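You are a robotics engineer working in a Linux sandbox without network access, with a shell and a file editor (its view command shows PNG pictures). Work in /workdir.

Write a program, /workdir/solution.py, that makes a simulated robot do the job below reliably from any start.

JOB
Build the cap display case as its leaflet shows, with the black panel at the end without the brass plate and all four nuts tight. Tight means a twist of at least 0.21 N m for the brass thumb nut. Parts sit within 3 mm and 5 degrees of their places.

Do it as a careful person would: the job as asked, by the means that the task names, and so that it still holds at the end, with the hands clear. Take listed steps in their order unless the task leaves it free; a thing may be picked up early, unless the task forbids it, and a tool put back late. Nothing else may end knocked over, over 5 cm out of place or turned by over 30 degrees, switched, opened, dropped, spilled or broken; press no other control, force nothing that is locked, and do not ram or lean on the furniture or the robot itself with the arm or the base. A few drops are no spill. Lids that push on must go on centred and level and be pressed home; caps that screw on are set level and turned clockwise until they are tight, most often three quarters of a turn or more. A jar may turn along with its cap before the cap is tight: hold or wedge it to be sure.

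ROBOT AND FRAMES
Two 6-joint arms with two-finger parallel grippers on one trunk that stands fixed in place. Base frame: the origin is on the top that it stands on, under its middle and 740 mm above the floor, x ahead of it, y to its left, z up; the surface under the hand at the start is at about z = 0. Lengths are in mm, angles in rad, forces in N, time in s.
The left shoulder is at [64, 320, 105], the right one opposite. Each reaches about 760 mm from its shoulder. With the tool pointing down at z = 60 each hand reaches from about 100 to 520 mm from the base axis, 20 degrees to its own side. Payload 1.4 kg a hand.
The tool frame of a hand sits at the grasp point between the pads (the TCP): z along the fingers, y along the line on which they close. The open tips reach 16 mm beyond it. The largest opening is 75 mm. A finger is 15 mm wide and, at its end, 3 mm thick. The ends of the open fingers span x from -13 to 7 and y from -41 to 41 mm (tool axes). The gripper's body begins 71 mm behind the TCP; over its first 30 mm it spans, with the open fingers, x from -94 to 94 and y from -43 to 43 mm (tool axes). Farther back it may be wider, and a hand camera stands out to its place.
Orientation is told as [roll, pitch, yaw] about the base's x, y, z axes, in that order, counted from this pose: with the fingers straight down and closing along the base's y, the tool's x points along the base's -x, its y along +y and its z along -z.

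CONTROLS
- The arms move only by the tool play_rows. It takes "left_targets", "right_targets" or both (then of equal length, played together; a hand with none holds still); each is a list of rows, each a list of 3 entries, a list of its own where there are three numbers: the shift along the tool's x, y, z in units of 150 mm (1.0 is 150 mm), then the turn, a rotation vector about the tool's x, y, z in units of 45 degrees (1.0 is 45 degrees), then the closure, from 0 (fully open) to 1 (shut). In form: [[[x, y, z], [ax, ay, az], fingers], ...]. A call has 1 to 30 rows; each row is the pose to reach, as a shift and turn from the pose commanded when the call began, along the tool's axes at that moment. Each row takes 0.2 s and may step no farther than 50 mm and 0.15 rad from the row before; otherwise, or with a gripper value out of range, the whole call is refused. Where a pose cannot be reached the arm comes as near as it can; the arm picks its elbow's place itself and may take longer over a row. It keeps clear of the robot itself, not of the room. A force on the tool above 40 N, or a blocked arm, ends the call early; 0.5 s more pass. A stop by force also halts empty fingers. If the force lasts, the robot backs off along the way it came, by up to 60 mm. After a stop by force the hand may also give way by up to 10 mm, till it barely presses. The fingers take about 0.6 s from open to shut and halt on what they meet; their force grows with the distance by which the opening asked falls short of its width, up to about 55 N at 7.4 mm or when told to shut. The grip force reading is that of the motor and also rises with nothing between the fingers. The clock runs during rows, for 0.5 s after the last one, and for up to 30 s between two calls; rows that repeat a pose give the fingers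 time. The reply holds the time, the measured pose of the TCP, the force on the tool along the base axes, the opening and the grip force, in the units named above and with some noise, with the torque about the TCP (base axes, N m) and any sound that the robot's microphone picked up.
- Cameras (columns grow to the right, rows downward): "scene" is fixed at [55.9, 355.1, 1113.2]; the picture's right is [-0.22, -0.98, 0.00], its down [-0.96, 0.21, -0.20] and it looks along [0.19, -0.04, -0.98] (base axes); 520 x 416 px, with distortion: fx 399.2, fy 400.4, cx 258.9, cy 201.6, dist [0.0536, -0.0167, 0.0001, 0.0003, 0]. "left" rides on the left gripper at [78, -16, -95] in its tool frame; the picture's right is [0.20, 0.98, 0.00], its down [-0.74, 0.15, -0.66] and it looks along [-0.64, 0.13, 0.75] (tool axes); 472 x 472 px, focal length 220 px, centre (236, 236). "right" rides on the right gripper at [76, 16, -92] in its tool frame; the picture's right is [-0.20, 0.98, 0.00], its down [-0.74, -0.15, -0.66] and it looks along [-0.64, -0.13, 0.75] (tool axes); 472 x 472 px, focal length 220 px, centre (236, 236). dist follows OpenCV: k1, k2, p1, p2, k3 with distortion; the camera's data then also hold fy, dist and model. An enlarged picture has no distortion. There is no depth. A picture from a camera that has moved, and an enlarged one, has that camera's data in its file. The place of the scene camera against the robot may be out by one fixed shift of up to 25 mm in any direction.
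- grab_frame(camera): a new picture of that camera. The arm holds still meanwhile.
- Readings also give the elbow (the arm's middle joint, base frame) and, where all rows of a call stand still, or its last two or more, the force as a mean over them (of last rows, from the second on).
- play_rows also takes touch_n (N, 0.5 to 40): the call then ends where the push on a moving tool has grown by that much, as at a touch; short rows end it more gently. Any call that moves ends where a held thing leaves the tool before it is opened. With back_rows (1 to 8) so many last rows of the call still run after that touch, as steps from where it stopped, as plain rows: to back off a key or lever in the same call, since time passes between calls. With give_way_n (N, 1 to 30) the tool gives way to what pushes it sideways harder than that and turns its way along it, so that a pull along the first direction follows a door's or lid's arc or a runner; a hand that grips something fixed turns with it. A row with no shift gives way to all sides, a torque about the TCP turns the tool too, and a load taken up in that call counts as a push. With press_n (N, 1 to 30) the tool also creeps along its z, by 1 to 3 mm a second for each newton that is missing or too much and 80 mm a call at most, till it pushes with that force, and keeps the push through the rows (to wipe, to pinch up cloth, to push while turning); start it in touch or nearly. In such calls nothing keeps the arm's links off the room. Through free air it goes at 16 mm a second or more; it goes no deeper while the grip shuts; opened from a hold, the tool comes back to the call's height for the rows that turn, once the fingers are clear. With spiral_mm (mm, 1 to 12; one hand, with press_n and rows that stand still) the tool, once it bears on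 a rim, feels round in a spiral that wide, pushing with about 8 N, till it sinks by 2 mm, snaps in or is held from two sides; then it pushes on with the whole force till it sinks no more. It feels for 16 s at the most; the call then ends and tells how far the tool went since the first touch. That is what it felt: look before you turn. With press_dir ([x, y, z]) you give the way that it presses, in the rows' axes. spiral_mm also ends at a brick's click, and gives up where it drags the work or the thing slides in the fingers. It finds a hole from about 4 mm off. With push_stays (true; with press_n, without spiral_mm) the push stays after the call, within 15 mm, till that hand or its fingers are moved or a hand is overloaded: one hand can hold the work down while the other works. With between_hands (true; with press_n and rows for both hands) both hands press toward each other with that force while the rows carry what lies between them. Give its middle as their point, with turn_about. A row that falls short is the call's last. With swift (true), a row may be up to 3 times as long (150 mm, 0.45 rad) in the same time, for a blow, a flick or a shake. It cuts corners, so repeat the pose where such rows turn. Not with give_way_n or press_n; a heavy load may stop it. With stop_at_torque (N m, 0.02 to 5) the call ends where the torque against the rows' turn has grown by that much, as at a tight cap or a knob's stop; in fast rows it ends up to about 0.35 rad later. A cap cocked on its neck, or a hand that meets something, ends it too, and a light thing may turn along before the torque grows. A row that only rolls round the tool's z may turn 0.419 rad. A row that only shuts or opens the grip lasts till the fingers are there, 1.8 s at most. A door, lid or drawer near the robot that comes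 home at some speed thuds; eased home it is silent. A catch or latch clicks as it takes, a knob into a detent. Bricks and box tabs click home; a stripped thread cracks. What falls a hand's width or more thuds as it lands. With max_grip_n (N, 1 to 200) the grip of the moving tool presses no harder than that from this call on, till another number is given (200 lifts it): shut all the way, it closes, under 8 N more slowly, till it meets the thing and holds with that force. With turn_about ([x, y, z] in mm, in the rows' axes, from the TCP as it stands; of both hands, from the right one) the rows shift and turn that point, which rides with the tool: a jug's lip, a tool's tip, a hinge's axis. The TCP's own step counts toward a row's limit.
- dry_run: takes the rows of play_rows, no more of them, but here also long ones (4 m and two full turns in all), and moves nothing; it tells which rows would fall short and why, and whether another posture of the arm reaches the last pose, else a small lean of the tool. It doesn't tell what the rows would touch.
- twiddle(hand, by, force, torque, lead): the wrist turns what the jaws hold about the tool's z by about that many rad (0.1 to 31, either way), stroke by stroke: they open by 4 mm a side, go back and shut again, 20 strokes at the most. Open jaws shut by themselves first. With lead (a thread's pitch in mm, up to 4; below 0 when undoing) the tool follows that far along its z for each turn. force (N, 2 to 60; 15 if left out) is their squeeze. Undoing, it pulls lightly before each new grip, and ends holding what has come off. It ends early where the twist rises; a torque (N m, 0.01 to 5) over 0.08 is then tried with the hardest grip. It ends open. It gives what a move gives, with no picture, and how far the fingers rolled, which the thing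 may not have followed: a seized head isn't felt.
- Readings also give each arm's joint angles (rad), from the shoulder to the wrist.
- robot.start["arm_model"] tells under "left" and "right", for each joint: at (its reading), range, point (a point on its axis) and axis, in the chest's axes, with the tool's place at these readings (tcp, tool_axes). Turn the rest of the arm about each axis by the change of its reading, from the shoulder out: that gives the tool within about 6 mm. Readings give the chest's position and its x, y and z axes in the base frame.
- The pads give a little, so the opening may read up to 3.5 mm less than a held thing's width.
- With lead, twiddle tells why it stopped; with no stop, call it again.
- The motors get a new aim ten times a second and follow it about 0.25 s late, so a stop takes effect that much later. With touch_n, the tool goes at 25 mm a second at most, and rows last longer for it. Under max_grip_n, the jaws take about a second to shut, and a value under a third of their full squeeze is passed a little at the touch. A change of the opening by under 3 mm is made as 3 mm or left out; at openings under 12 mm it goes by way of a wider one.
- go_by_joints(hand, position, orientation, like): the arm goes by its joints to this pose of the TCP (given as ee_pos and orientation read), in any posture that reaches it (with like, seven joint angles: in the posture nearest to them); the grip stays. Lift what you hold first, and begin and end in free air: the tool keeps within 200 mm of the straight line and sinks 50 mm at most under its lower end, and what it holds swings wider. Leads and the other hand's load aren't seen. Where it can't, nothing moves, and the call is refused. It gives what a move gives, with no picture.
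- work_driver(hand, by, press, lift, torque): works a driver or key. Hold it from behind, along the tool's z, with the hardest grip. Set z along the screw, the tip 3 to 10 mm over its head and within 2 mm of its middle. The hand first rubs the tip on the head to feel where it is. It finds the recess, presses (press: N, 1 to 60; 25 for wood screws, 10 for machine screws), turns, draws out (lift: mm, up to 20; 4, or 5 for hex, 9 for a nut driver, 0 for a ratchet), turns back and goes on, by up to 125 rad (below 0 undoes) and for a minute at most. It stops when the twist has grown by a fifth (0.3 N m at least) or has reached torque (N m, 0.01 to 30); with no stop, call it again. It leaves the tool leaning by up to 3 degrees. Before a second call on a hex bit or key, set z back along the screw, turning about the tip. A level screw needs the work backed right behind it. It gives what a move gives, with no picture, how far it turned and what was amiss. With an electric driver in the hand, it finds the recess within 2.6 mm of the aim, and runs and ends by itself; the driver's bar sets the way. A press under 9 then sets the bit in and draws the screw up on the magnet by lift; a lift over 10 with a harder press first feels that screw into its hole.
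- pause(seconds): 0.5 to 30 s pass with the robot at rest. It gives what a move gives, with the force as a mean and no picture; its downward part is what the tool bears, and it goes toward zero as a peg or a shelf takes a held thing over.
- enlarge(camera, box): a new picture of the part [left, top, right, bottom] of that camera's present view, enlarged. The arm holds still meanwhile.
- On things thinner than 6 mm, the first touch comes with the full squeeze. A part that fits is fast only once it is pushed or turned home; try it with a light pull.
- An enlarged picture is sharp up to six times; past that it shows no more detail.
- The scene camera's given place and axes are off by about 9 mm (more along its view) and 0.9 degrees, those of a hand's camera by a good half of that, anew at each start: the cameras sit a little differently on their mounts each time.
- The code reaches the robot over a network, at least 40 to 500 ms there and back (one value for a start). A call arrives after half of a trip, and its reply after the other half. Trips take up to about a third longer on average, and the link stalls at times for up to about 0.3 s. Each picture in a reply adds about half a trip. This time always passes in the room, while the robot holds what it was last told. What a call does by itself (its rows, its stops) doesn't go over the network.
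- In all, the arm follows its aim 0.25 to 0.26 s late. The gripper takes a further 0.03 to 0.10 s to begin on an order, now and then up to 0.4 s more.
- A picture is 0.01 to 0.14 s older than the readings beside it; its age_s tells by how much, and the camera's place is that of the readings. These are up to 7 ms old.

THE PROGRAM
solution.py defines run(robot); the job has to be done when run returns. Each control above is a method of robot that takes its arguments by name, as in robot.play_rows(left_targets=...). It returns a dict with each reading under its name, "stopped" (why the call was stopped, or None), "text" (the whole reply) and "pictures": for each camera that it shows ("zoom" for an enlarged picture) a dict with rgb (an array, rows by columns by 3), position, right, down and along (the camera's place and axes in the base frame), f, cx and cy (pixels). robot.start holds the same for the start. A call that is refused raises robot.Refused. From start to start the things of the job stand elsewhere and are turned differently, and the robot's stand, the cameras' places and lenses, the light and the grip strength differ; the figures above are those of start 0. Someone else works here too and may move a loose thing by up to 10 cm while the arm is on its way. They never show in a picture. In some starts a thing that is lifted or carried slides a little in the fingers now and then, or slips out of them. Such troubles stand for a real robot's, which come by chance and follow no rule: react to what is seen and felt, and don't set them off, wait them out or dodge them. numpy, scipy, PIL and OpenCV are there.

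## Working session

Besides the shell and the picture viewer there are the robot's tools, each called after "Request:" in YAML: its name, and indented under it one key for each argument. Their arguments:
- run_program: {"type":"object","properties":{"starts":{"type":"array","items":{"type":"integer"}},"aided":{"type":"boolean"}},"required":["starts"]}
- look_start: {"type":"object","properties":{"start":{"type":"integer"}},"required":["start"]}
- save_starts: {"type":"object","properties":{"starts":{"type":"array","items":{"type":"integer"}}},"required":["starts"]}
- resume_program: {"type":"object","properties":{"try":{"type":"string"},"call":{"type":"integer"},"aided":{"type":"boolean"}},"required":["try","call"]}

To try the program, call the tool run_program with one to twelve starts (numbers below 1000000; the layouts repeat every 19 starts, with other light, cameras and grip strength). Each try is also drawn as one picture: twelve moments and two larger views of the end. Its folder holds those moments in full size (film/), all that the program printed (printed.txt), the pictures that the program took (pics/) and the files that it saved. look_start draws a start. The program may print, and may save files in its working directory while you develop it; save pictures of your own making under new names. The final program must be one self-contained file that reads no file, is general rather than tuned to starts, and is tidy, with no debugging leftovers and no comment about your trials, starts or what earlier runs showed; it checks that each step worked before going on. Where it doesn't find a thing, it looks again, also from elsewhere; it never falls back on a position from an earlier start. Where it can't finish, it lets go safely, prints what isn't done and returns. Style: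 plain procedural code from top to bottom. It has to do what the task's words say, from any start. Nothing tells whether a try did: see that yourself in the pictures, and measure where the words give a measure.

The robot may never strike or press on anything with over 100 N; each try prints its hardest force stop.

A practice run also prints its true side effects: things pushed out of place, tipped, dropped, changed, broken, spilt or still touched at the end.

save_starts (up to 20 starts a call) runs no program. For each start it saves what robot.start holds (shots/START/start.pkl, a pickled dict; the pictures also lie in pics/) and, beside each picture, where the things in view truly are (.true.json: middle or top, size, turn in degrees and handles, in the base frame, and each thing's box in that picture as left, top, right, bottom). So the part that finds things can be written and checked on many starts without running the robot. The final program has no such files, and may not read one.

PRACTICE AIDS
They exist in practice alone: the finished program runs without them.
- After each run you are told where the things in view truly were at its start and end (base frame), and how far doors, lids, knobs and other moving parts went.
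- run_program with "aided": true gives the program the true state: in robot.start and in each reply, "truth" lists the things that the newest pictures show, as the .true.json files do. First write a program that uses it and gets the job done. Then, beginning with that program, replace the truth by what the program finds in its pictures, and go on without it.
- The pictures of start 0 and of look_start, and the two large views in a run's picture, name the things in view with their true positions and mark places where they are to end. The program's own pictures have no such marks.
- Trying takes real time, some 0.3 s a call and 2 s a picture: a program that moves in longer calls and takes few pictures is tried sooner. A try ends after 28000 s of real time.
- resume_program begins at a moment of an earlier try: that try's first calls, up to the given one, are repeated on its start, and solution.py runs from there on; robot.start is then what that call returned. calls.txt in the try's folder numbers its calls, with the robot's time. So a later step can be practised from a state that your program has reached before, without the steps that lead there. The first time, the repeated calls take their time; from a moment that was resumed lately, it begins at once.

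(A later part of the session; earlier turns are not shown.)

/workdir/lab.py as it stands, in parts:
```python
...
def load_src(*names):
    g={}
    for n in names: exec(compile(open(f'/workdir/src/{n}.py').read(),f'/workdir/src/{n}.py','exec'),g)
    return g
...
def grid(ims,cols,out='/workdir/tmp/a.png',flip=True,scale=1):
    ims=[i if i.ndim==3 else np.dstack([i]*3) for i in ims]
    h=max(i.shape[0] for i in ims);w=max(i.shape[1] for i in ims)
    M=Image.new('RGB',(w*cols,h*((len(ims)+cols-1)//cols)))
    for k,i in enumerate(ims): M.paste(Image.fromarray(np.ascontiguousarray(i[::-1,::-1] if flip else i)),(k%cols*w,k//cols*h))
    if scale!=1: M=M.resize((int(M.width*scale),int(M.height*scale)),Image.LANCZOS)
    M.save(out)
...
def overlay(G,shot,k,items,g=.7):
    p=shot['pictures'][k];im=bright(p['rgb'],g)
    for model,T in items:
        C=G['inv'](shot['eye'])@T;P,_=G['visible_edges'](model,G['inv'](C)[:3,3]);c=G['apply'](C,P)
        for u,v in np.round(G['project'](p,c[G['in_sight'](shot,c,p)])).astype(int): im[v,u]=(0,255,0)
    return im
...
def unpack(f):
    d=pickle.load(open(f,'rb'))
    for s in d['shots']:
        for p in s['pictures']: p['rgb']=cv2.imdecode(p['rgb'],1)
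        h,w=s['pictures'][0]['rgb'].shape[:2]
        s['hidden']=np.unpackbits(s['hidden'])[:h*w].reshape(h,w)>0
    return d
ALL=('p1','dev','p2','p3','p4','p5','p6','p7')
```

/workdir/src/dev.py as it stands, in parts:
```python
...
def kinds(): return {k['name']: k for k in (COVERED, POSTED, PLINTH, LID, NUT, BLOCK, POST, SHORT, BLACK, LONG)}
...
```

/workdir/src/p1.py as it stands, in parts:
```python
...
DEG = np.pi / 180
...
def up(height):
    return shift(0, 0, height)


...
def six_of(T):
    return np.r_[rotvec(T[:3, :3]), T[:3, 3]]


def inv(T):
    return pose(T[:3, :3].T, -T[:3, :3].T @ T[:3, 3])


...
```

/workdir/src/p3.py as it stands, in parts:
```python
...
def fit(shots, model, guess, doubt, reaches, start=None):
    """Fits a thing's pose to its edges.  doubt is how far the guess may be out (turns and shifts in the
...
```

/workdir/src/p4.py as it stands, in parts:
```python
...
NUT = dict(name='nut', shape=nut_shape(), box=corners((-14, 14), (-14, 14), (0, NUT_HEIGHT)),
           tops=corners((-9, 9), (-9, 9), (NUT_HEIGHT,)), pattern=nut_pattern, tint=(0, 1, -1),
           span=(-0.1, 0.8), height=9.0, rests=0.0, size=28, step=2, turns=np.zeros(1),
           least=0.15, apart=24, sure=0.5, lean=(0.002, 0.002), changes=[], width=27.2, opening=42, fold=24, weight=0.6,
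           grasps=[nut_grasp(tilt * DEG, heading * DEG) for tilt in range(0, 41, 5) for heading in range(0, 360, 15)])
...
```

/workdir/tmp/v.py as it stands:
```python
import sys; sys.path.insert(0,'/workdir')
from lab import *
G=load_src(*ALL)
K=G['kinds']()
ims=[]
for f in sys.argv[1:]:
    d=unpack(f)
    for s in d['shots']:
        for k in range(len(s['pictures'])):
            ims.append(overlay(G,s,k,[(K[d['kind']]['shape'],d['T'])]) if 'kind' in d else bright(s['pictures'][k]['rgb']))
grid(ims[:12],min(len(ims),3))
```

```bash
cd /workdir; awk '/STEP 9 /{p=1} /HAND SEARCH post/{p=0} p' runs/027_start9/out.txt | cut -c1-190 | awk 'NR<48 || /case_|held|confirm|locate|AGAIN|TROUBLE/' | head -90; grep -l "left the tool" runs/*/out.txt runs/*/printed.txt 2>/dev/null
```

```text
[873] STEP 9 a post
[873] grasp post 0.21 tilt 45
[879] hover post [348.1 623.  141.5] d [0.1 0.  0.1] [-1.6  0.4  0.2] yaw -11.5 lean [ 0.3 -0.1] agree 0.77 err[ 5. -1.]
[882] gripped 21.6 [-0.32 -0.24  0.16  0.82  0.18  0.62]
[883] lifted [-0.63  0.18 -1.99] [ 0.1 -0.5 -1.7] 21.6
[906] case_left plinth [300.2  98.    0. ] d [ 0. -0. -0.] [-1.4 -0.2  0. ] yaw 10.4 lean [-0. -0.] agree 0.34 err[ 1. -0.]
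[906] held post [175.8 -26.9 298.5] d [-0.6  1.1  0.4] [-1.   1.3  0.5] yaw -79.6 lean [0.5 0.3] agree 0.87 err[-1. -4.]
[921] lower 146.8 [[-0.8, -2.2, 146.8]] [-4.5 -0.1 22.5] 21.6
[922] STIR 1 [145.94]
[923] lower 145.5 [[2.9, -10.9, 145.5]] [-1.8 -2.9 25. ] 21.6
[924] PECK (-0.3, 0, 0)
[929] lower 146.5 [[-0.1, -0.1, 146.5]] [-2.8 -2.7 18.8] 21.6
[930] STIR 1 [145.35]
[931] lower 144.9 [[-4.0, 9.5, 144.9]] [-2.  -1.6 25.7] 21.6
[932] PECK (-1.8, 0, 0)
[947] lower 144.9 [[-1.2, 0.7, 144.9]] [-2.1 -4.3 19. ] 21.6
[948] STIR 1 [143.89]
[949] lower 143.3 [[-5.0, 8.0, 143.3]] [-1.  -2.2 26.5] 21.6
[950] PECK (1.2, 0, 0)
[964] lower 144.1 [[0.3, -0.2, 144.1]] [-3.3  1.5 21.2] 21.6
[965] lower 141.7 [[3.2, -16.5, 141.7]] [-3.2 -0.6 23.6] 21.6
[966] STIR 1 [141.7]
[967] lower 140.8 [[0.6, -16.7, 140.8]] [-1.8 -3.4 24.2] 21.6
[968] PECK (-0.6, 1.2, 0)
[983] lower 143.7 [[0.3, 3.3, 143.7]] [-1.4 -0.9 17.4] 21.6
[984] STIR 1 [142.66]
[985] lower 142.6 [[-1.8, 3.9, 142.6]] [-0.8 -2.5 23. ] 21.6
[986] PECK (-0.6, -1.2, 0)
[986] AGAIN it does not go on
[993] case_left plinth [300.6  98.1   0. ] d [ 0. -0. -0.] [-1.  -0.2  0. ] yaw 10.4 lean [-0. -0.] agree 0.43 err[1. 1.]
[993] held post [175.9 -23.8 290.8] d [-0.3 -0.6  0.3] [ 0.8 -0.5 -0.6] yaw -79.0 lean [0.5 0.1] agree 0.84 err[ 1. -6.]
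[999] lower 145.0 [[0.3, 0.6, 145.0]] [-2.2 -2.  16.1] 21.6
[1000] lower 142.4 [[-0.6, 1.7, 142.4]] [-3.3 -0.3 20.4] 21.6
[1001] STIR 1 [142.41]
[1002] lower 142.1 [[-1.7, 1.9, 142.1]] [-2.1 -1.3 21. ] 21.6
[1003] PECK (-0.3, 0, 0)
[1012] lower 144.6 [[-0.6, 0.2, 144.6]] [-2.6 -2.3 16.7] 21.6
[1013] lower 142.3 [[-0.8, 0.3, 142.3]] [-3.  -0.4 21.3] 21.6
[1014] STIR 1 [142.34]
[1015] lower 141.9 [[-1.4, 1.7, 141.9]] [-1.9 -1.4 22.2] 21.6
[1016] PECK (-1.8, 0, 0)
[1031] lower 145.3 [[0.1, 1.1, 145.3]] [-2.9  0.8 16.4] 21.6
[1032] lower 142.4 [[1.4, -4.3, 142.4]] [-2.8  0.8 20.1] 21.6
[1033] STIR 1 [142.38]
[1034] lower 141.7 [[-0.7, -5.0, 141.7]] [-2.3  1.3 20.8] 21.6
[1035] PECK (1.2, 0, 0)
[1048] lower 145.4 [[0.0, -0.3, 145.4]] [-3.1 -4.6 15.3] 21.6
[1071] AGAIN it does not go on
[1079] case_left plinth [302.1  98.5   0. ] d [0. 0. 0.] [ 0.6 -0.1  0. ] yaw 10.4 lean [ 0. -0.] agree 0.50 err[-0.  0.]
[1079] held post [174.8 -25.4 291.6] d [ 0.2 -0.3 -0.1] [ 0.3 -1.8 -0.4] yaw -79.6 lean [-0.1  0.2] agree 0.88 err[ 1. -5.]
[1159] case_left plinth [302.   99.8   0.2] d [-0.   0.1 -0. ] [0.7 1.2 0.2] yaw 10.4 lean [0.1 0. ] agree 0.25 err[ 1. 18.]
[1159] confirm post [173.4 -21.4 141.4] d [-0.3  0.1 -0.1] [-3.2 -1.7 -2.6] yaw -79.7 lean [ 0.3 -0.1] agree 0.45 err[  6. -39.]
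[1169] locate post [173.2 -20.2 154.9] d [-0.2 -0.   0.9] [-4.5 -1.6 10.9] yaw -78.7 lean [0.2 0.1] agree 0.36 err[  6. -40.]
[1169] TROUBLE the post does not sit in its place
[1182] locate plinth [304.1 100.9   1.2] d [-0.1 -0.1 -1.1] [3.  1.9 1.2] yaw 9.3 lean [-0.1  0.1] agree 0.41 err[-1. 17.]
[1197] locate plinth [302.9 118.2   0.5] d [-0.1  0.1  0.8] [-2.6 -0.1  0.5] yaw 5.3 lean [0.1 0.1] agree 0.57 err[ 0. -0.]
[1206] locate post [175.  -25.1 144. ] d [-0.   0.1  1.5] [ 0.7 -0.8 -0. ] yaw -78.1 lean [ 0.  -0.1] agree 0.35 err[  4. -36.]
[1221] locate post [ 37.2 432.4 140. ] d [-0.   0.1  0.2] [-0.3  0.1  0. ] yaw 37.7 lean [0.1 0.1] agree 0.14 err[ 112. -230.]
[1231] locate post [304.5 486.3 140.1] d [ 0.5 -0.4 -0.1] [-0.5  0.   0.1] yaw -7.6 lean [-0.4 -0.4] agree 0.32 err[-156. -284.]
[1241] locate post [211.6 445.9 140.1] d [-0.9  0.1 -3.5] [0.4 0.9 0.1] yaw 4.0 lean [-0.   0.9] agree 0.33 err[ -63. -242.]
[1251] locate post [392.9 755.2 139.8] d [-0.2  0.3  3.9] [ 1.   2.  -0.2] yaw -18.6 lean [0.3 0.1] agree 0.25 err[-244. -552.]
[1260] locate post [389.7 654.8 139.9] d [0.1 0.5 0.8] [-0.2 -0.3 -0.1] yaw -14.2 lean [ 0.5 -0.2] agree 0.27 err[  51. -426.]
runs/025_start0/out.txt
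runs/027_start8/out.txt
runs/008_start3/printed.txt
```

```bash
cd /workdir; python3 tmp/v.py runs/027_start9/k0906_case_left_plinth.pkl runs/027_start9/k0906_held_post.pkl; grep "left the tool" runs/025_start0/out.txt runs/008_start3/printed.txt | cut -c1-200;  awk '/STEP 4 /{p=1} /STEP 9/{p=0} p' runs/027_start9/out.txt | grep "plinth\|held\|confirm" | cut -c1-170
```

```text
runs/025_start0/out.txt:[1428] STOPPED play_rows stopped in row 15 (left hand): the held thing left the tool; the commanded pose is now the measured one
runs/025_start0/out.txt:[1434] STOPPED play_rows stopped in row 14 (left hand): the held thing left the tool; the commanded pose is now the measured one
runs/025_start0/out.txt:[1445] STOPPED play_rows stopped in row 14 (left hand): the held thing left the tool; the commanded pose is now the measured one
runs/025_start0/out.txt:[1461] STOPPED play_rows stopped in row 14 (left hand): the held thing left the tool; the commanded pose is now the measured one
runs/025_start0/out.txt:[1467] STOPPED play_rows stopped in row 9 (left hand): the held thing left the tool; the commanded pose is now the measured one
runs/025_start0/out.txt:[1473] STOPPED play_rows stopped in row 9 (left hand): the held thing left the tool; the commanded pose is now the measured one
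runs/025_start0/out.txt:[1585] STOPPED play_rows stopped in row 2 (left hand): the held thing left the tool; the commanded pose is now the measured one
runs/008_start3/printed.txt:STOPPED stopped in row 4 (left hand): the held thing left the tool; the commanded pose is now the measured one
[586] STEP 4 setting the plinth ready
[587] plinth [  0.     0.   -12.59  40.1  106.47   0.  ] [-28.99 -96.63] 12.654565507111593
[593] hover plinth [315.5 212.1  -0.2] d [0.  0.  0.1] [-0.7  0.4 -0.2] yaw 0.5 lean [ 0. -0.] agree 0.79 err[ 1. -0.]
[623] locate plinth [287.9 122.6   0.9] d [ 0.  -0.   3.3] [ 2.1 -0.9  0.9] yaw -6.4 lean [-0. -0.] agree 0.84 err[ 0. -1.]
[623] plinth [  0.     0.   -19.26  -7.49  25.99   0.  ] [-6.54  2.17] 19.357798176546115
[629] hover plinth [288.1 123.3  -0.1] d [0.  0.  0.1] [ 0.2  0.7 -0.1] yaw -6.2 lean [ 0. -0.] agree 0.86 err[-0. -1.]
[657] locate plinth [308.   88.6   1.4] d [-0.3 -0.3 -1.9] [ 1.1 -6.4  1.4] yaw 9.4 lean [-0.3  0.3] agree 0.46 err[ 1. -3.]
[673] locate plinth [308.7  86.2   0.4] d [-0.1  0.1 -0.9] [-5.   0.3  0.4] yaw 8.4 lean [0.1 0.1] agree 0.79 err[-0. -0.]
[673] plinth [  0.     0.    -4.59   4.67 -14.24   0.  ] [-13.22  18.35] 4.615576455950356
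[679] hover plinth [308.4  87.3  -0. ] d [-0.   0.   0.1] [-0.2  1.2 -0. ] yaw 8.5 lean [0. 0.] agree 0.87 err[ 0. -1.]
[705] locate plinth [301.5  98.5   0.4] d [-0.2  0.  -0.1] [ 2.2 -3.3  0.4] yaw 10.4 lean [-0.   0.2] agree 0.79 err[-1. -1.]
[705] plinth [ 0.    0.   -2.56  0.38 -0.6   0.  ] [-3.6   3.52] 2.569754830357957
[724] case_left plinth [301.7  99.1   0.6] d [-0.   0.1  0.1] [0.3 0.6 0.6] yaw 10.5 lean [0.1 0. ] agree 0.69 err[-1. -1.]
[724] held cap block [335.7 102.4  50.1] d [-0.1 -0.6  0. ] [1.8 3.  0.9] yaw -169.2 lean [ 0.4 -0.5] agree 0.59 err[-0.  0.]
[738] case_left plinth [300.7  99.    0.4] d [-0.   0.1  0. ] [-0.7  0.6  0.4] yaw 10.4 lean [0.1 0. ] agree 0.77 err[ 0. -1.]
[738] confirm cap block [336.3 105.7  24.9] d [0.1 0.2 0. ] [-0.5 -0.8  0.9] yaw -169.6 lean [-0.2  0.1] agree 0.64 err[ 1. -1.]
[759] case_left plinth [301.3  99.3  -0. ] d [-0. -0.  0.] [-0.   0.9 -0. ] yaw 10.4 lean [-0.  0.] agree 0.79 err[-0. -1.]
[759] held post [464.6  27.4 294.2] d [-0.1 -0.4  0.8] [ 2.1 -0.8 -2.2] yaw 11.2 lean [-0.8  0.3] agree 0.97 err[-1. -1.]
[786] case_left plinth [300.8 101.2  -0.5] d [-0.   0.   0.1] [-0.2  2.8 -0.5] yaw 10.5 lean [0. 0.] agree 0.68 err[ 0. -3.]
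[786] confirm post [463.2  27.6 144.7] d [-0.   0.1  0.1] [ 0.2 -1.   0.7] yaw 10.6 lean [0.1 0. ] agree 0.92 err[-1.  1.]
[805] case_left plinth [303.3  95.5   0.1] d [ 0. -0. -0.] [ 1.2 -3.3  0.1] yaw 10.4 lean [ 0. -0.] agree 0.49 err[-2.  2.]
[805] held post [136.6 169.5 297.3] d [-0.5  0.2 -0.1] [-2.  -1.9  1.3] yaw -79.7 lean [-0.  -0.1] agree 0.84 err[ 2. -2.]
[833] case_left plinth [302.5  98.2   0.2] d [ 0.   0.2 -0.3] [ 0.9 -0.4  0.2] yaw 10.1 lean [0.2 0. ] agree 0.59 err[-2. -0.]
[833] confirm post [139.4 166.9 142.5] d [ 0.  -0.   0.2] [ 1.4 -1.  -1.5] yaw -79.4 lean [-0.  0.] agree 0.77 err[1. 3.]
[855] case_left plinth [301.4  99.4   0. ] d [-0.  0.  0.] [0.1 0.9 0. ] yaw 10.4 lean [-0.  0.] agree 0.71 err[-1. -1.]
[855] held post [424.1 219.9 295.1] d [-0.6  0.9  1.1] [-3.2 -0.9 -0.4] yaw 11.3 lean [1.2 0.7] agree 0.88 err[-2. -2.]
[873] case_left plinth [301.   99.8  -0.7] d [0.1 0.  0. ] [-0.3  1.4 -0.7] yaw 10.5 lean [ 0. -0.] agree 0.73 err[-0. -2.]
[873] confirm post [428.1 220.5 144.4] d [ 0.  0. -0.] [ 0.6 -0.9  0.4] yaw 10.4 lean [ 0. -0.] agree 0.87 err[ 0. -0.]
```

View /workdir/tmp/a.png

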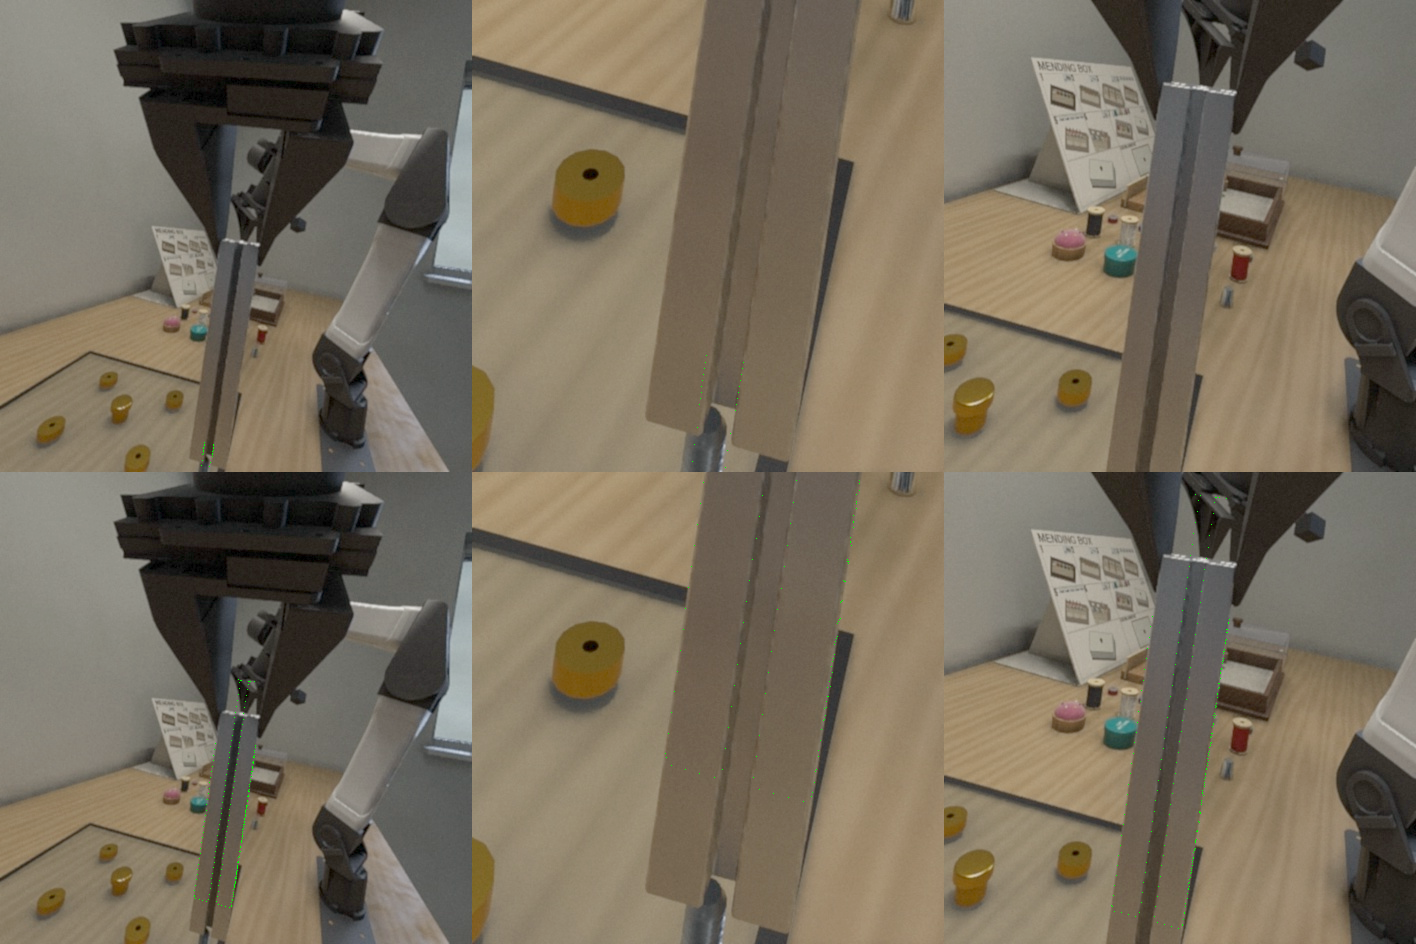

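```bash
cd /workdir; cat > tmp/slides.py <<'E'
import sys; sys.path.insert(0,'/workdir')
from lab import *
G=load_src(*ALL); globals().update(G); K=kinds()
for f in sorted(glob.glob('runs/027_start*/k*_held_*.pkl')):
    d=unpack(f); kind=K[d['kind']]
    if kind is NUT: continue
    res=[]
    for z in (0,-5,-10,-15,-20,-25):
        T,a,_=fit(d['shots'],kind['shape'],up(z)@d['guess'],[0.02]*3+[2]*3,(8,5,3,2,1.5))
        res.append((a,T))
    a,T=max(res,key=lambda r:r[0])
    s=six_of(inv(d['guess'])@T)
    if abs(s[5])>3.5 or abs(s[:3]).max()>0.035 or a<0.6: print(f[9:],'%.2f'%a,(s[:3]/DEG).round(1),s[3:].round(1),np.array([r[0] for r in res]))
E
time python3 tmp/slides.py
```

```text
start1/k1128_held_post.pkl 0.91 [-1.4  0.1  4.8] [-0.5  3.8 -0.8] [0.91 0.9  0.84 0.8  0.8  0.78]
start10/k0670_held_cap.pkl 0.51 [0.1 0.1 0. ] [-0.8  1.7  2.4] [0.49 0.51 0.18 0.2  0.18 0.14]
start10/k1009_held_long.pkl 0.51 [-0.6  1.4 -0.1] [0.8 3.  0.5] [0.48 0.51 0.31 0.28 0.28 0.3 ]
start10/k1078_held_long.pkl 0.50 [0.1 0.7 1.1] [ 0.3 -1.7  0.4] [0.5  0.48 0.36 0.35 0.3  0.33]
start10/k1417_held_long.pkl 0.54 [ 1.1 -0.1 -0. ] [ 3.2 -1.   1.4] [0.54 0.51 0.35 0.33 0.31 0.35]
start10/k1496_held_long.pkl 0.53 [-1.9 -0.1  0.5] [-3.6  0.  -0.8] [0.5  0.53 0.4  0.37 0.37 0.4 ]
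start11/k0806_held_post.pkl 0.96 [-0.1 -0.5  1.5] [ 0.8  0.3 -4.4] [0.94 0.96 0.95 0.92 0.87 0.86]
start12/k0688_held_cap.pkl 0.57 [-0.2  0.4  0. ] [-0.5 -0.8 -0.4] [0.57 0.55 0.56 0.24 0.23 0.2 ]
start5/k0790_held_cap.pkl 0.53 [0.2 1.4 0. ] [-1.5  0.1  0.4] [0.48 0.53 0.21 0.18 0.21 0.22]
start6/k0662_held_cap.pkl 0.54 [-0.9  0.5  0. ] [ 0.8 -0.3  1. ] [0.54 0.54 0.24 0.19 0.17 0.16]
start7/k0663_held_cap.pkl 0.59 [-0.7  2.5  0. ] [-1.7 -0.8 -2.8] [0.59 0.58 0.59 0.19 0.21 0.2 ]
start7/k1092_held_lid.pkl 0.92 [ 0.2  0.2 -0.1] [-1.8 -0.5 -4. ] [0.53 0.92 0.6  0.34 0.4  0.36]
start7/k1166_held_lid.pkl 0.93 [ 0.3 -0.6  1. ] [-6.4 -3.4 -4.2] [0.6  0.93 0.65 0.37 0.35 0.38]
start7/k1251_held_lid.pkl 0.60 [-1.7  1.5  1.8] [ -4.7  -1.9 -10.4] [0.26 0.56 0.45 0.6  0.33 0.37]
start9/k0724_held_cap.pkl 0.53 [ 0.4 -0.5 -0. ] [1.9 3.1 1. ] [0.53 0.51 0.27 0.26 0.24 0.21]
start9/k0906_held_post.pkl 0.87 [-0.6  1.7  0.6] [ -1.4   1.1 -18.2] [0.84 0.82 0.86 0.87 0.83 0.84]
start9/k0993_held_post.pkl 0.87 [-0.3 -1.6 -0.3] [  1.4  -0.6 -13.2] [0.84 0.78 0.87 0.86 0.85 0.77]
start9/k1079_held_post.pkl 0.90 [ 0.3 -0.6 -0.6] [  1.   -1.8 -10.6] [0.85 0.83 0.9  0.87 0.79 0.78]
real	0m33.294s
user	0m33.305s
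sys	0m0.131s
```

```bash
cd /workdir; grep -B6 -A3 "left the tool" runs/027_start8/out.txt | cut -c1-170 | grep -v AGAIN; grep -n "^ *\(42[0-9]\|78[5-9]\|790\)\b" runs/027_start8/calls.txt | cut -c1-150; cat runs/027_start8/printed.txt | cut -c1-300 | head
```

```text
[411] lower 9.2 [[-1.4, 1.2, 9.2]] [-0.6 -1.7  0.3] 25.2
[412] lower 1.0 [[-1.1, 1.4, 1.0]] [0.7 0.7 3.8] 25.2
[415] grasp nut 0.30 tilt 0
[421] hover nut [ 442.7 -282.7    1.3] d [ 0. -0.  0.] [ 0.9 -0.7  0. ] yaw 1.4 lean [0. 0.] agree 0.95 err[-4.  0.]
[424] gripped 26.9 [ 0.06  0.11 -0.19  0.57 -0.42  0.42]
[425] lifted [-1.09 -0.64 -4.49] [ 0.3  0.6 -1.3] 26.9
[429] STOPPED play_rows stopped in row 5 (right hand): the held thing left the tool; the commanded pose is now the measured one
[429] NOTE heard thud
[430] TROUBLE the arm was stopped in row 5 (right hand): the held thing left the tool; the commanded pose is now the measured one
[448] locate lid [302.6 -10.2   0.3] d [ 0.  -0.1  0.3] [-1.1  1.   0.7] yaw 1.8 lean [0.1 0.2] agree 0.79 err[-1. -0.]
[457] locate nut [247.4 -59.1   2.6] d [ 0.  -0.  -0.1] [ 2.4  1.6 -0.6] yaw 1.4 lean [0.1 0.2] agree 0.72 err[-3.  1.]
[467] locate nut [242.6  34.7   2.3] d [ 0.   0.  -3.2] [ 0.  -0.5 -0.6] yaw -1.7 lean [0.1 0.2] agree 0.60 err[-1.  1.]
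--
[777] CHECKPOINT 7 real 656 s
[777] STEP 7 a post
[777] grasp post 0.04 tilt 54
[784] hover post [200.5 683.2 139.4] d [0.  0.  0.6] [-0.9  1.2 -0. ] yaw -0.6 lean [-0.1 -0.2] agree 0.65 err[4. 1.]
[787] gripped 21.6 [-0.06 -0.11  0.04  0.06  0.16  0.07]
[788] lifted [-0.27 -0.73 -3.09] [ 0.2  0.3 -2.6] 21.6
[790] STOPPED play_rows stopped in row 19 (left hand): the held thing left the tool; the commanded pose is now the measured one
[790] NOTE heard thud
[791] TROUBLE the arm was stopped in row 19 (left hand): the held thing left the tool; the commanded pose is now the measured one
[807] locate plinth [302.3  96.6   1.4] d [-0.1  0.   0.1] [0.4 0.6 1.4] yaw 12.2 lean [0.  0.1] agree 0.63 err[-2. -1.]
[816] locate post [136.7 619.1 140. ] d [-0.2 -0.2 -0.7] [-0.8 -0.   0.7] yaw -0.7 lean [-0.2  0. ] agree 0.80 err[3. 2.]
[825] locate post [200.5 685.9 139.1] d [-0.6 -0.3 -2.6] [ 0.   2.8 -0.3] yaw -3.2 lean [-0.4  0.4] agree 0.17 err[-60.  -0.]
420:420 653.9 s grab_frame
421:421 654.1 s enlarge
422:422 656.0 s play_rows
423:423 657.9 s play_rows
424:424 659.1 s play_rows
425:425 661.6 s play_rows
426:426 663.8 s play_rows
427:427 670.5 s play_rows
428:428 677.1 s play_rows
429:429 679.1 s play_rows
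785:785 1279.7 s play_rows
786:786 1281.5 s play_rows
787:787 1282.8 s play_rows
788:788 1285.2 s play_rows
789:789 1287.1 s play_rows
790:790 1291.5 s play_rows
Not done: a post, a post, a post, the short panel, the black panel, a long panel, a long panel, the lid, a nut, a nut, a nut, a nut, as the post is not to be seen.
calls 1530 real 1175
```

```bash
cd /workdir; awk '/STEP 10 /{p=1} /HAND SEARCH long/{p=0; if (n++) exit} p' runs/027_start10/out.txt | cut -c1-190 | awk '/STEP 12/{q=1} q || /held|case_|confirm|hover/' | head -75; python3 - <<'E'
import sys; sys.path.insert(0,'/workdir')
from lab import *
G=load_src(*ALL); K=G['kinds']()
d=unpack('runs/027_start10/k1009_held_long.pkl')
ims=[]
for s in d['shots']:
    print(len(s['pictures']))
    for k in (0,1,2): ims.append(overlay(G,s,k,[(K['long panel']['shape'],d['T'])]))
grid(ims,3)
E
```

```text
[883] hover short panel [365.4 386.8 128. ] d [-1.4  0.   0.1] [-0.1 -0.4 -0.1] yaw 0.7 lean [-0.1  3.8] agree 0.97 err[4. 1.]
[897] case_left plinth with posts [303.6  98.    0.7] d [-0.1  0.   0.1] [1.8 0.3 0.7] yaw 12.1 lean [-0.   0.1] agree 0.79 err[-3. -0.]
[902] case_right plinth with posts [301.8  98.5   0.1] d [-0.   0.1  0. ] [0.1 1.2 0.1] yaw 12.0 lean [0.1 0. ] agree 0.69 err[-2. -1.]
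[902] held short panel [156.1  65.9 271. ] d [ 0.3  0.  -0.2] [ 0.6 -2.1 -1. ] yaw -78.1 lean [-0.3 -0.1] agree 0.90 err[-1.  1.]
[927] case_left plinth with posts [301.9  97.    0.2] d [-0.1  0.1 -0.1] [-0.1 -0.4  0.2] yaw 11.9 lean [0.  0.1] agree 0.75 err[-2.  1.]
[927] confirm short panel [158.7  69.2 144.3] d [-0.  -0.2 -0.2] [-2.2  0.1  1.3] yaw -78.2 lean [-0.   0.2] agree 0.67 err[0. 1.]
[934] hover black panel [367.2 412.3 125.9] d [ 0.4 -0.  -0.1] [ 0.2 -0.6  0.1] yaw 0.5 lean [ 0. -3.] agree 0.85 err[1. 1.]
[950] case_left plinth with posts [302.   96.7  -0.6] d [ 0.  -0.1  0.1] [-0.1 -0.7 -0.6] yaw 12.1 lean [-0.1 -0.1] agree 0.69 err[-2.  1.]
[955] case_right plinth with posts [302.5  97.9   0.4] d [-0.   0.   0.1] [0.7 0.4 0.4] yaw 12.1 lean [0. 0.] agree 0.75 err[-2. -0.]
[955] held black panel [443.9 127.8 273.6] d [ 0.2  0.2 -0.3] [-2.1  0.1  2.5] yaw -78.5 lean [-0.1 -0.3] agree 0.90 err[-1.  0.]
[983] case_left plinth with posts [302.4  97.4  -0.3] d [-0.  -0.1  0.3] [ 0.5 -0.1 -0.3] yaw 12.3 lean [-0.1  0. ] agree 0.65 err[-2.  0.]
[983] confirm black panel [444.2 127.7 143. ] d [-0. -0. -0.] [-0.1 -0.5 -0. ] yaw -78.0 lean [0. 0.] agree 0.70 err[-0.  1.]
[983] STEP 12 a long panel
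[983] grasp long panel 0.05 tilt 56
[990] hover long panel [389.3 449.9 126.2] d [-1.5 -0.  -0.1] [-0.1 -1.  -0.1] yaw 0.5 lean [-0.  -7.5] agree 0.60 err[-21.  -4.]
[993] gripped 2.4 [ 0.73 -0.32 -1.14 -0.28 -3.09  0.51]
[994] lifted [ 0.71 -2.26 -1.14] [-0.7 -0.2 -2.5] 2.4
[1004] case_left plinth with posts [301.4  97.1   0.4] d [-0.1  0.   0. ] [-0.5 -0.1  0.4] yaw 12.0 lean [0.  0.1] agree 0.70 err[-1.  1.]
[1009] case_right plinth with posts [302.7  97.8   0.5] d [-0.1  0.  -0. ] [0.9 0.3 0.5] yaw 12.0 lean [0.  0.1] agree 0.64 err[-3.  0.]
[1009] held long panel [333.4   5.3 274.9] d [-0.4  1.7  0.4] [11.6  2.   0.7] yaw 12.5 lean [0.9 1.5] agree 0.56 err[-36.  -7.]
[1009] own [-11.97  -2.38  -1.77]
[1025] corner 0 (0, 0) [[-4.2, 7.3, -15.0], [-3.8, 8.2, -0.7]] [ 0.2 -1.9  3.1]
[1027] pushed [[-1.4, 6.8, -20.8], [-0.8, 9.1, -2.6]] [-0.4  0.8 -0.6]
[1036] corner 1 (np.float64(6.827709900178329), 0) [[-0.2, 4.3, -7.2], [-0.1, -0.4, -1.2]] [ 0.3 -0.6  2.2]
[1037] swept [[1.2, -0.9, -4.3], [1.2, -0.5, -1.4]] [ 0.3 -0.8  1.9]
[1039] pushed [[3.4, -1.7, -2.6], [3.6, -0.3, 7.9]] [-0.9  2.8 -2.3]
[1043] corner 1 (np.float64(-1.6681847129809497), 0) [[4.8, -4.1, -6.6], [4.8, -0.4, -1.9]] [1.1 0.3 2.8]
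[1044] swept [[4.5, -1.6, -7.4], [4.6, -0.5, -2.1]] [ 0.2 -0.3  1.4]
[1046] pushed [[2.7, -0.5, -7.8], [3.0, -0.1, 4.4]] [-0.9  0.7 -2.3]
[1049] corner 1 (np.float64(-0.4941143438766524), 1.2) [[2.6, -2.8, -8.5], [2.7, -0.2, -2.3]] [ 1.1 -0.4  2.2]
[1050] swept [[3.7, -1.1, -7.4], [3.7, -0.1, -2.1]] [ 0.4 -1.7  0.9]
[1052] pushed [[2.7, -0.3, -7.2], [3.0, 0.2, 5.0]] [-1.5  0.2 -1.3]
[1058] corner 1 (np.float64(-0.31345507738179706), -1.2) [[3.3, -1.5, -9.0], [3.3, -0.5, -2.4]] [ 2.  -1.1  3.7]
[1059] swept [[3.5, -0.7, -8.4], [3.6, -0.9, -2.6]] [ 0.4 -0.1  1.8]
[1059] AGAIN the panel does not go into its near slot
[1073] case_left plinth with posts [301.2  96.7  -0.2] d [-0.3  0.1  0.1] [-0.8 -0.5 -0.2] yaw 12.1 lean [0.  0.3] agree 0.72 err[-1.  1.]
[1078] case_right plinth with posts [302.6  97.8   0.4] d [-0.  0. -0.] [0.8 0.3 0.4] yaw 12.0 lean [-0.  0.] agree 0.63 err[-2.  0.]
[1078] held long panel [301.8  -1.  273.5] d [ 0.3  1.4 -0.3] [-20.9   0.1   0.5] yaw 11.7 lean [ 1.4 -0.4] agree 0.66 err[-16.  -3.]
[1078] own [19.57  4.24 -2.78]
[1093] corner 0 (0, 0) [[1.0, -0.2, -2.5], [1.2, -0.2, 6.3]] [ 1.7 -2.1  4.1]
[1094] swept [[1.0, -0.8, -4.4], [1.2, 0.1, 4.2]] [ 0.1 -0.2  1. ]
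[1096] pushed [[0.8, 4.2, -16.2], [1.2, 5.4, -1.2]] [-0.4  0.6 -1. ]
[1104] corner 1 (np.float64(4.186350279022198), 0) [[6.3, -2.8, -7.0], [6.4, -7.5, -3.0]] [ 0.8 -1.5  0. ]
[1105] swept [[7.6, -6.5, -7.0], [7.6, -9.2, -6.0]] [ 0.9 -2.3 -0.8]
[1105] lower 114.0 [[8.8, -4.8, 113.0], [9.4, -7.4, 114.0]] [ 0.9 -2.3 -0.8] 2.4
[1106] lower 111.3 [[9.0, -7.5, 111.3], [9.4, -9.1, 105.3]] [ 1.3 -0.4  3.6] 2.4
[1107] lower 108.8 [[9.4, -7.5, 108.8], [9.9, -9.8, 102.0]] [ 3.5 -0.2  4.2] 2.4
[1108] lower 106.8 [[9.7, -7.3, 106.8], [10.4, -10.2, 99.5]] [ 2.  -0.6  4.5] 2.4
[1109] STIR 1 [105.49  98.13]
[1110] lower 99.0 [[0.4, -6.4, 94.7], [0.1, -4.9, 99.0]] [ 1.  -1.5  0.7] 2.4
[1111] lower 96.5 [[7.8, -9.3, 96.5], [8.4, -11.9, 90.0]] [ 0.2 -0.1  3.6] 2.4
[1112] STIR 2 [95.18 88.95]
[1113] lower 90.1 [[0.3, -7.6, 87.2], [0.1, -7.0, 90.1]] [ 1.2 -3.3  2.7] 2.4
[1114] STIR 3 [95.13 88.69]
[1115] lower 90.1 [[0.6, -9.2, 87.0], [0.2, -6.9, 90.1]] [ 1.2 -1.   2.5] 2.4
[1116] STIR 4 [94.73 88.62]
[1117] lower 90.5 [[-1.4, -9.0, 85.5], [-1.8, -7.0, 90.5]] [ 0.6 -0.2  1.3] 2.4
[1118] STIR 5 [95.71 88.67]
[1119] lower 90.4 [[-0.9, -9.4, 86.0], [-1.5, -6.5, 90.4]] [ 1.8 -0.6  1.6] 2.4
[1120] NOT DOWN
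[1125] case_left plinth with posts [300.7  96.   -0. ] d [-0.1  0.   0.1] [-1.4 -1.1 -0. ] yaw 12.1 lean [-0.   0.1] agree 0.75 err[-1.  2.]
[1125] confirm long panel [322.6   1.2 143.8] d [ 0. -0. -0.] [ 0.3 -0.4  0.8] yaw 12.0 lean [-0. -0.] agree 0.53 err[ -4. -65.]
[1137] locate long panel [324.3   1.8 155.7] d [-0.5 -0.1 -0.6] [ 2.  -0.1 12.7] yaw 11.4 lean [-0.2  0.5] agree 0.43 err[ -6. -65.]
[1137] bright 1.33
[1137] TROUBLE the long panel does not sit in its place
[1153] locate plinth with posts [301.5  97.5   0.2] d [-0.1  0.2  0.1] [-0.4  0.2  0.2] yaw 12.1 lean [0.1 0.1] agree 0.75 err[-1.  0.]
[1167] locate long panel [378.3 490.9 127.9] d [ 5.4  0.1 -0.4] [-4.5  1.7  0.2] yaw 0.2 lean [ 0.1 -1.6] agree 0.47 err[-15.   2.]
[1167] bright 0.78
[1179] locate long panel [327.8  -2.1 142.3] d [-0.2 -0.   1.7] [ 4.7 -4.6 -0.7] yaw 13.7 lean [-0.1  0.2] agree 0.45 err[ -9. -62.]
[1179] bright 1.25
[1198] locate long panel [360.8 494.2 127.4] d [ 0.3 -0.1  0.1] [-0.7 -0.8  0.4] yaw 0.1 lean [-0.1 -0.3] agree 0.87 err[2. 1.]
[1198] bright 1.54
[1210] locate long panel [211.2 385.7 126.9] d [-8.2  0.  -1.3] [-0.3  0.1 -0.1] yaw -21.3 lean [2.9 7.6] agree 0.17 err[155. 117.]
[1210] bright 0.89
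[1222] locate long panel [314.8 504.8 126.7] d [ 3.5 -0.1 -0.4] [ 0.2 -3.7 -0.3] yaw -7.4 lean [-0.5 -3.5] agree 0.30 err[ 48. -13.]
3
5
```

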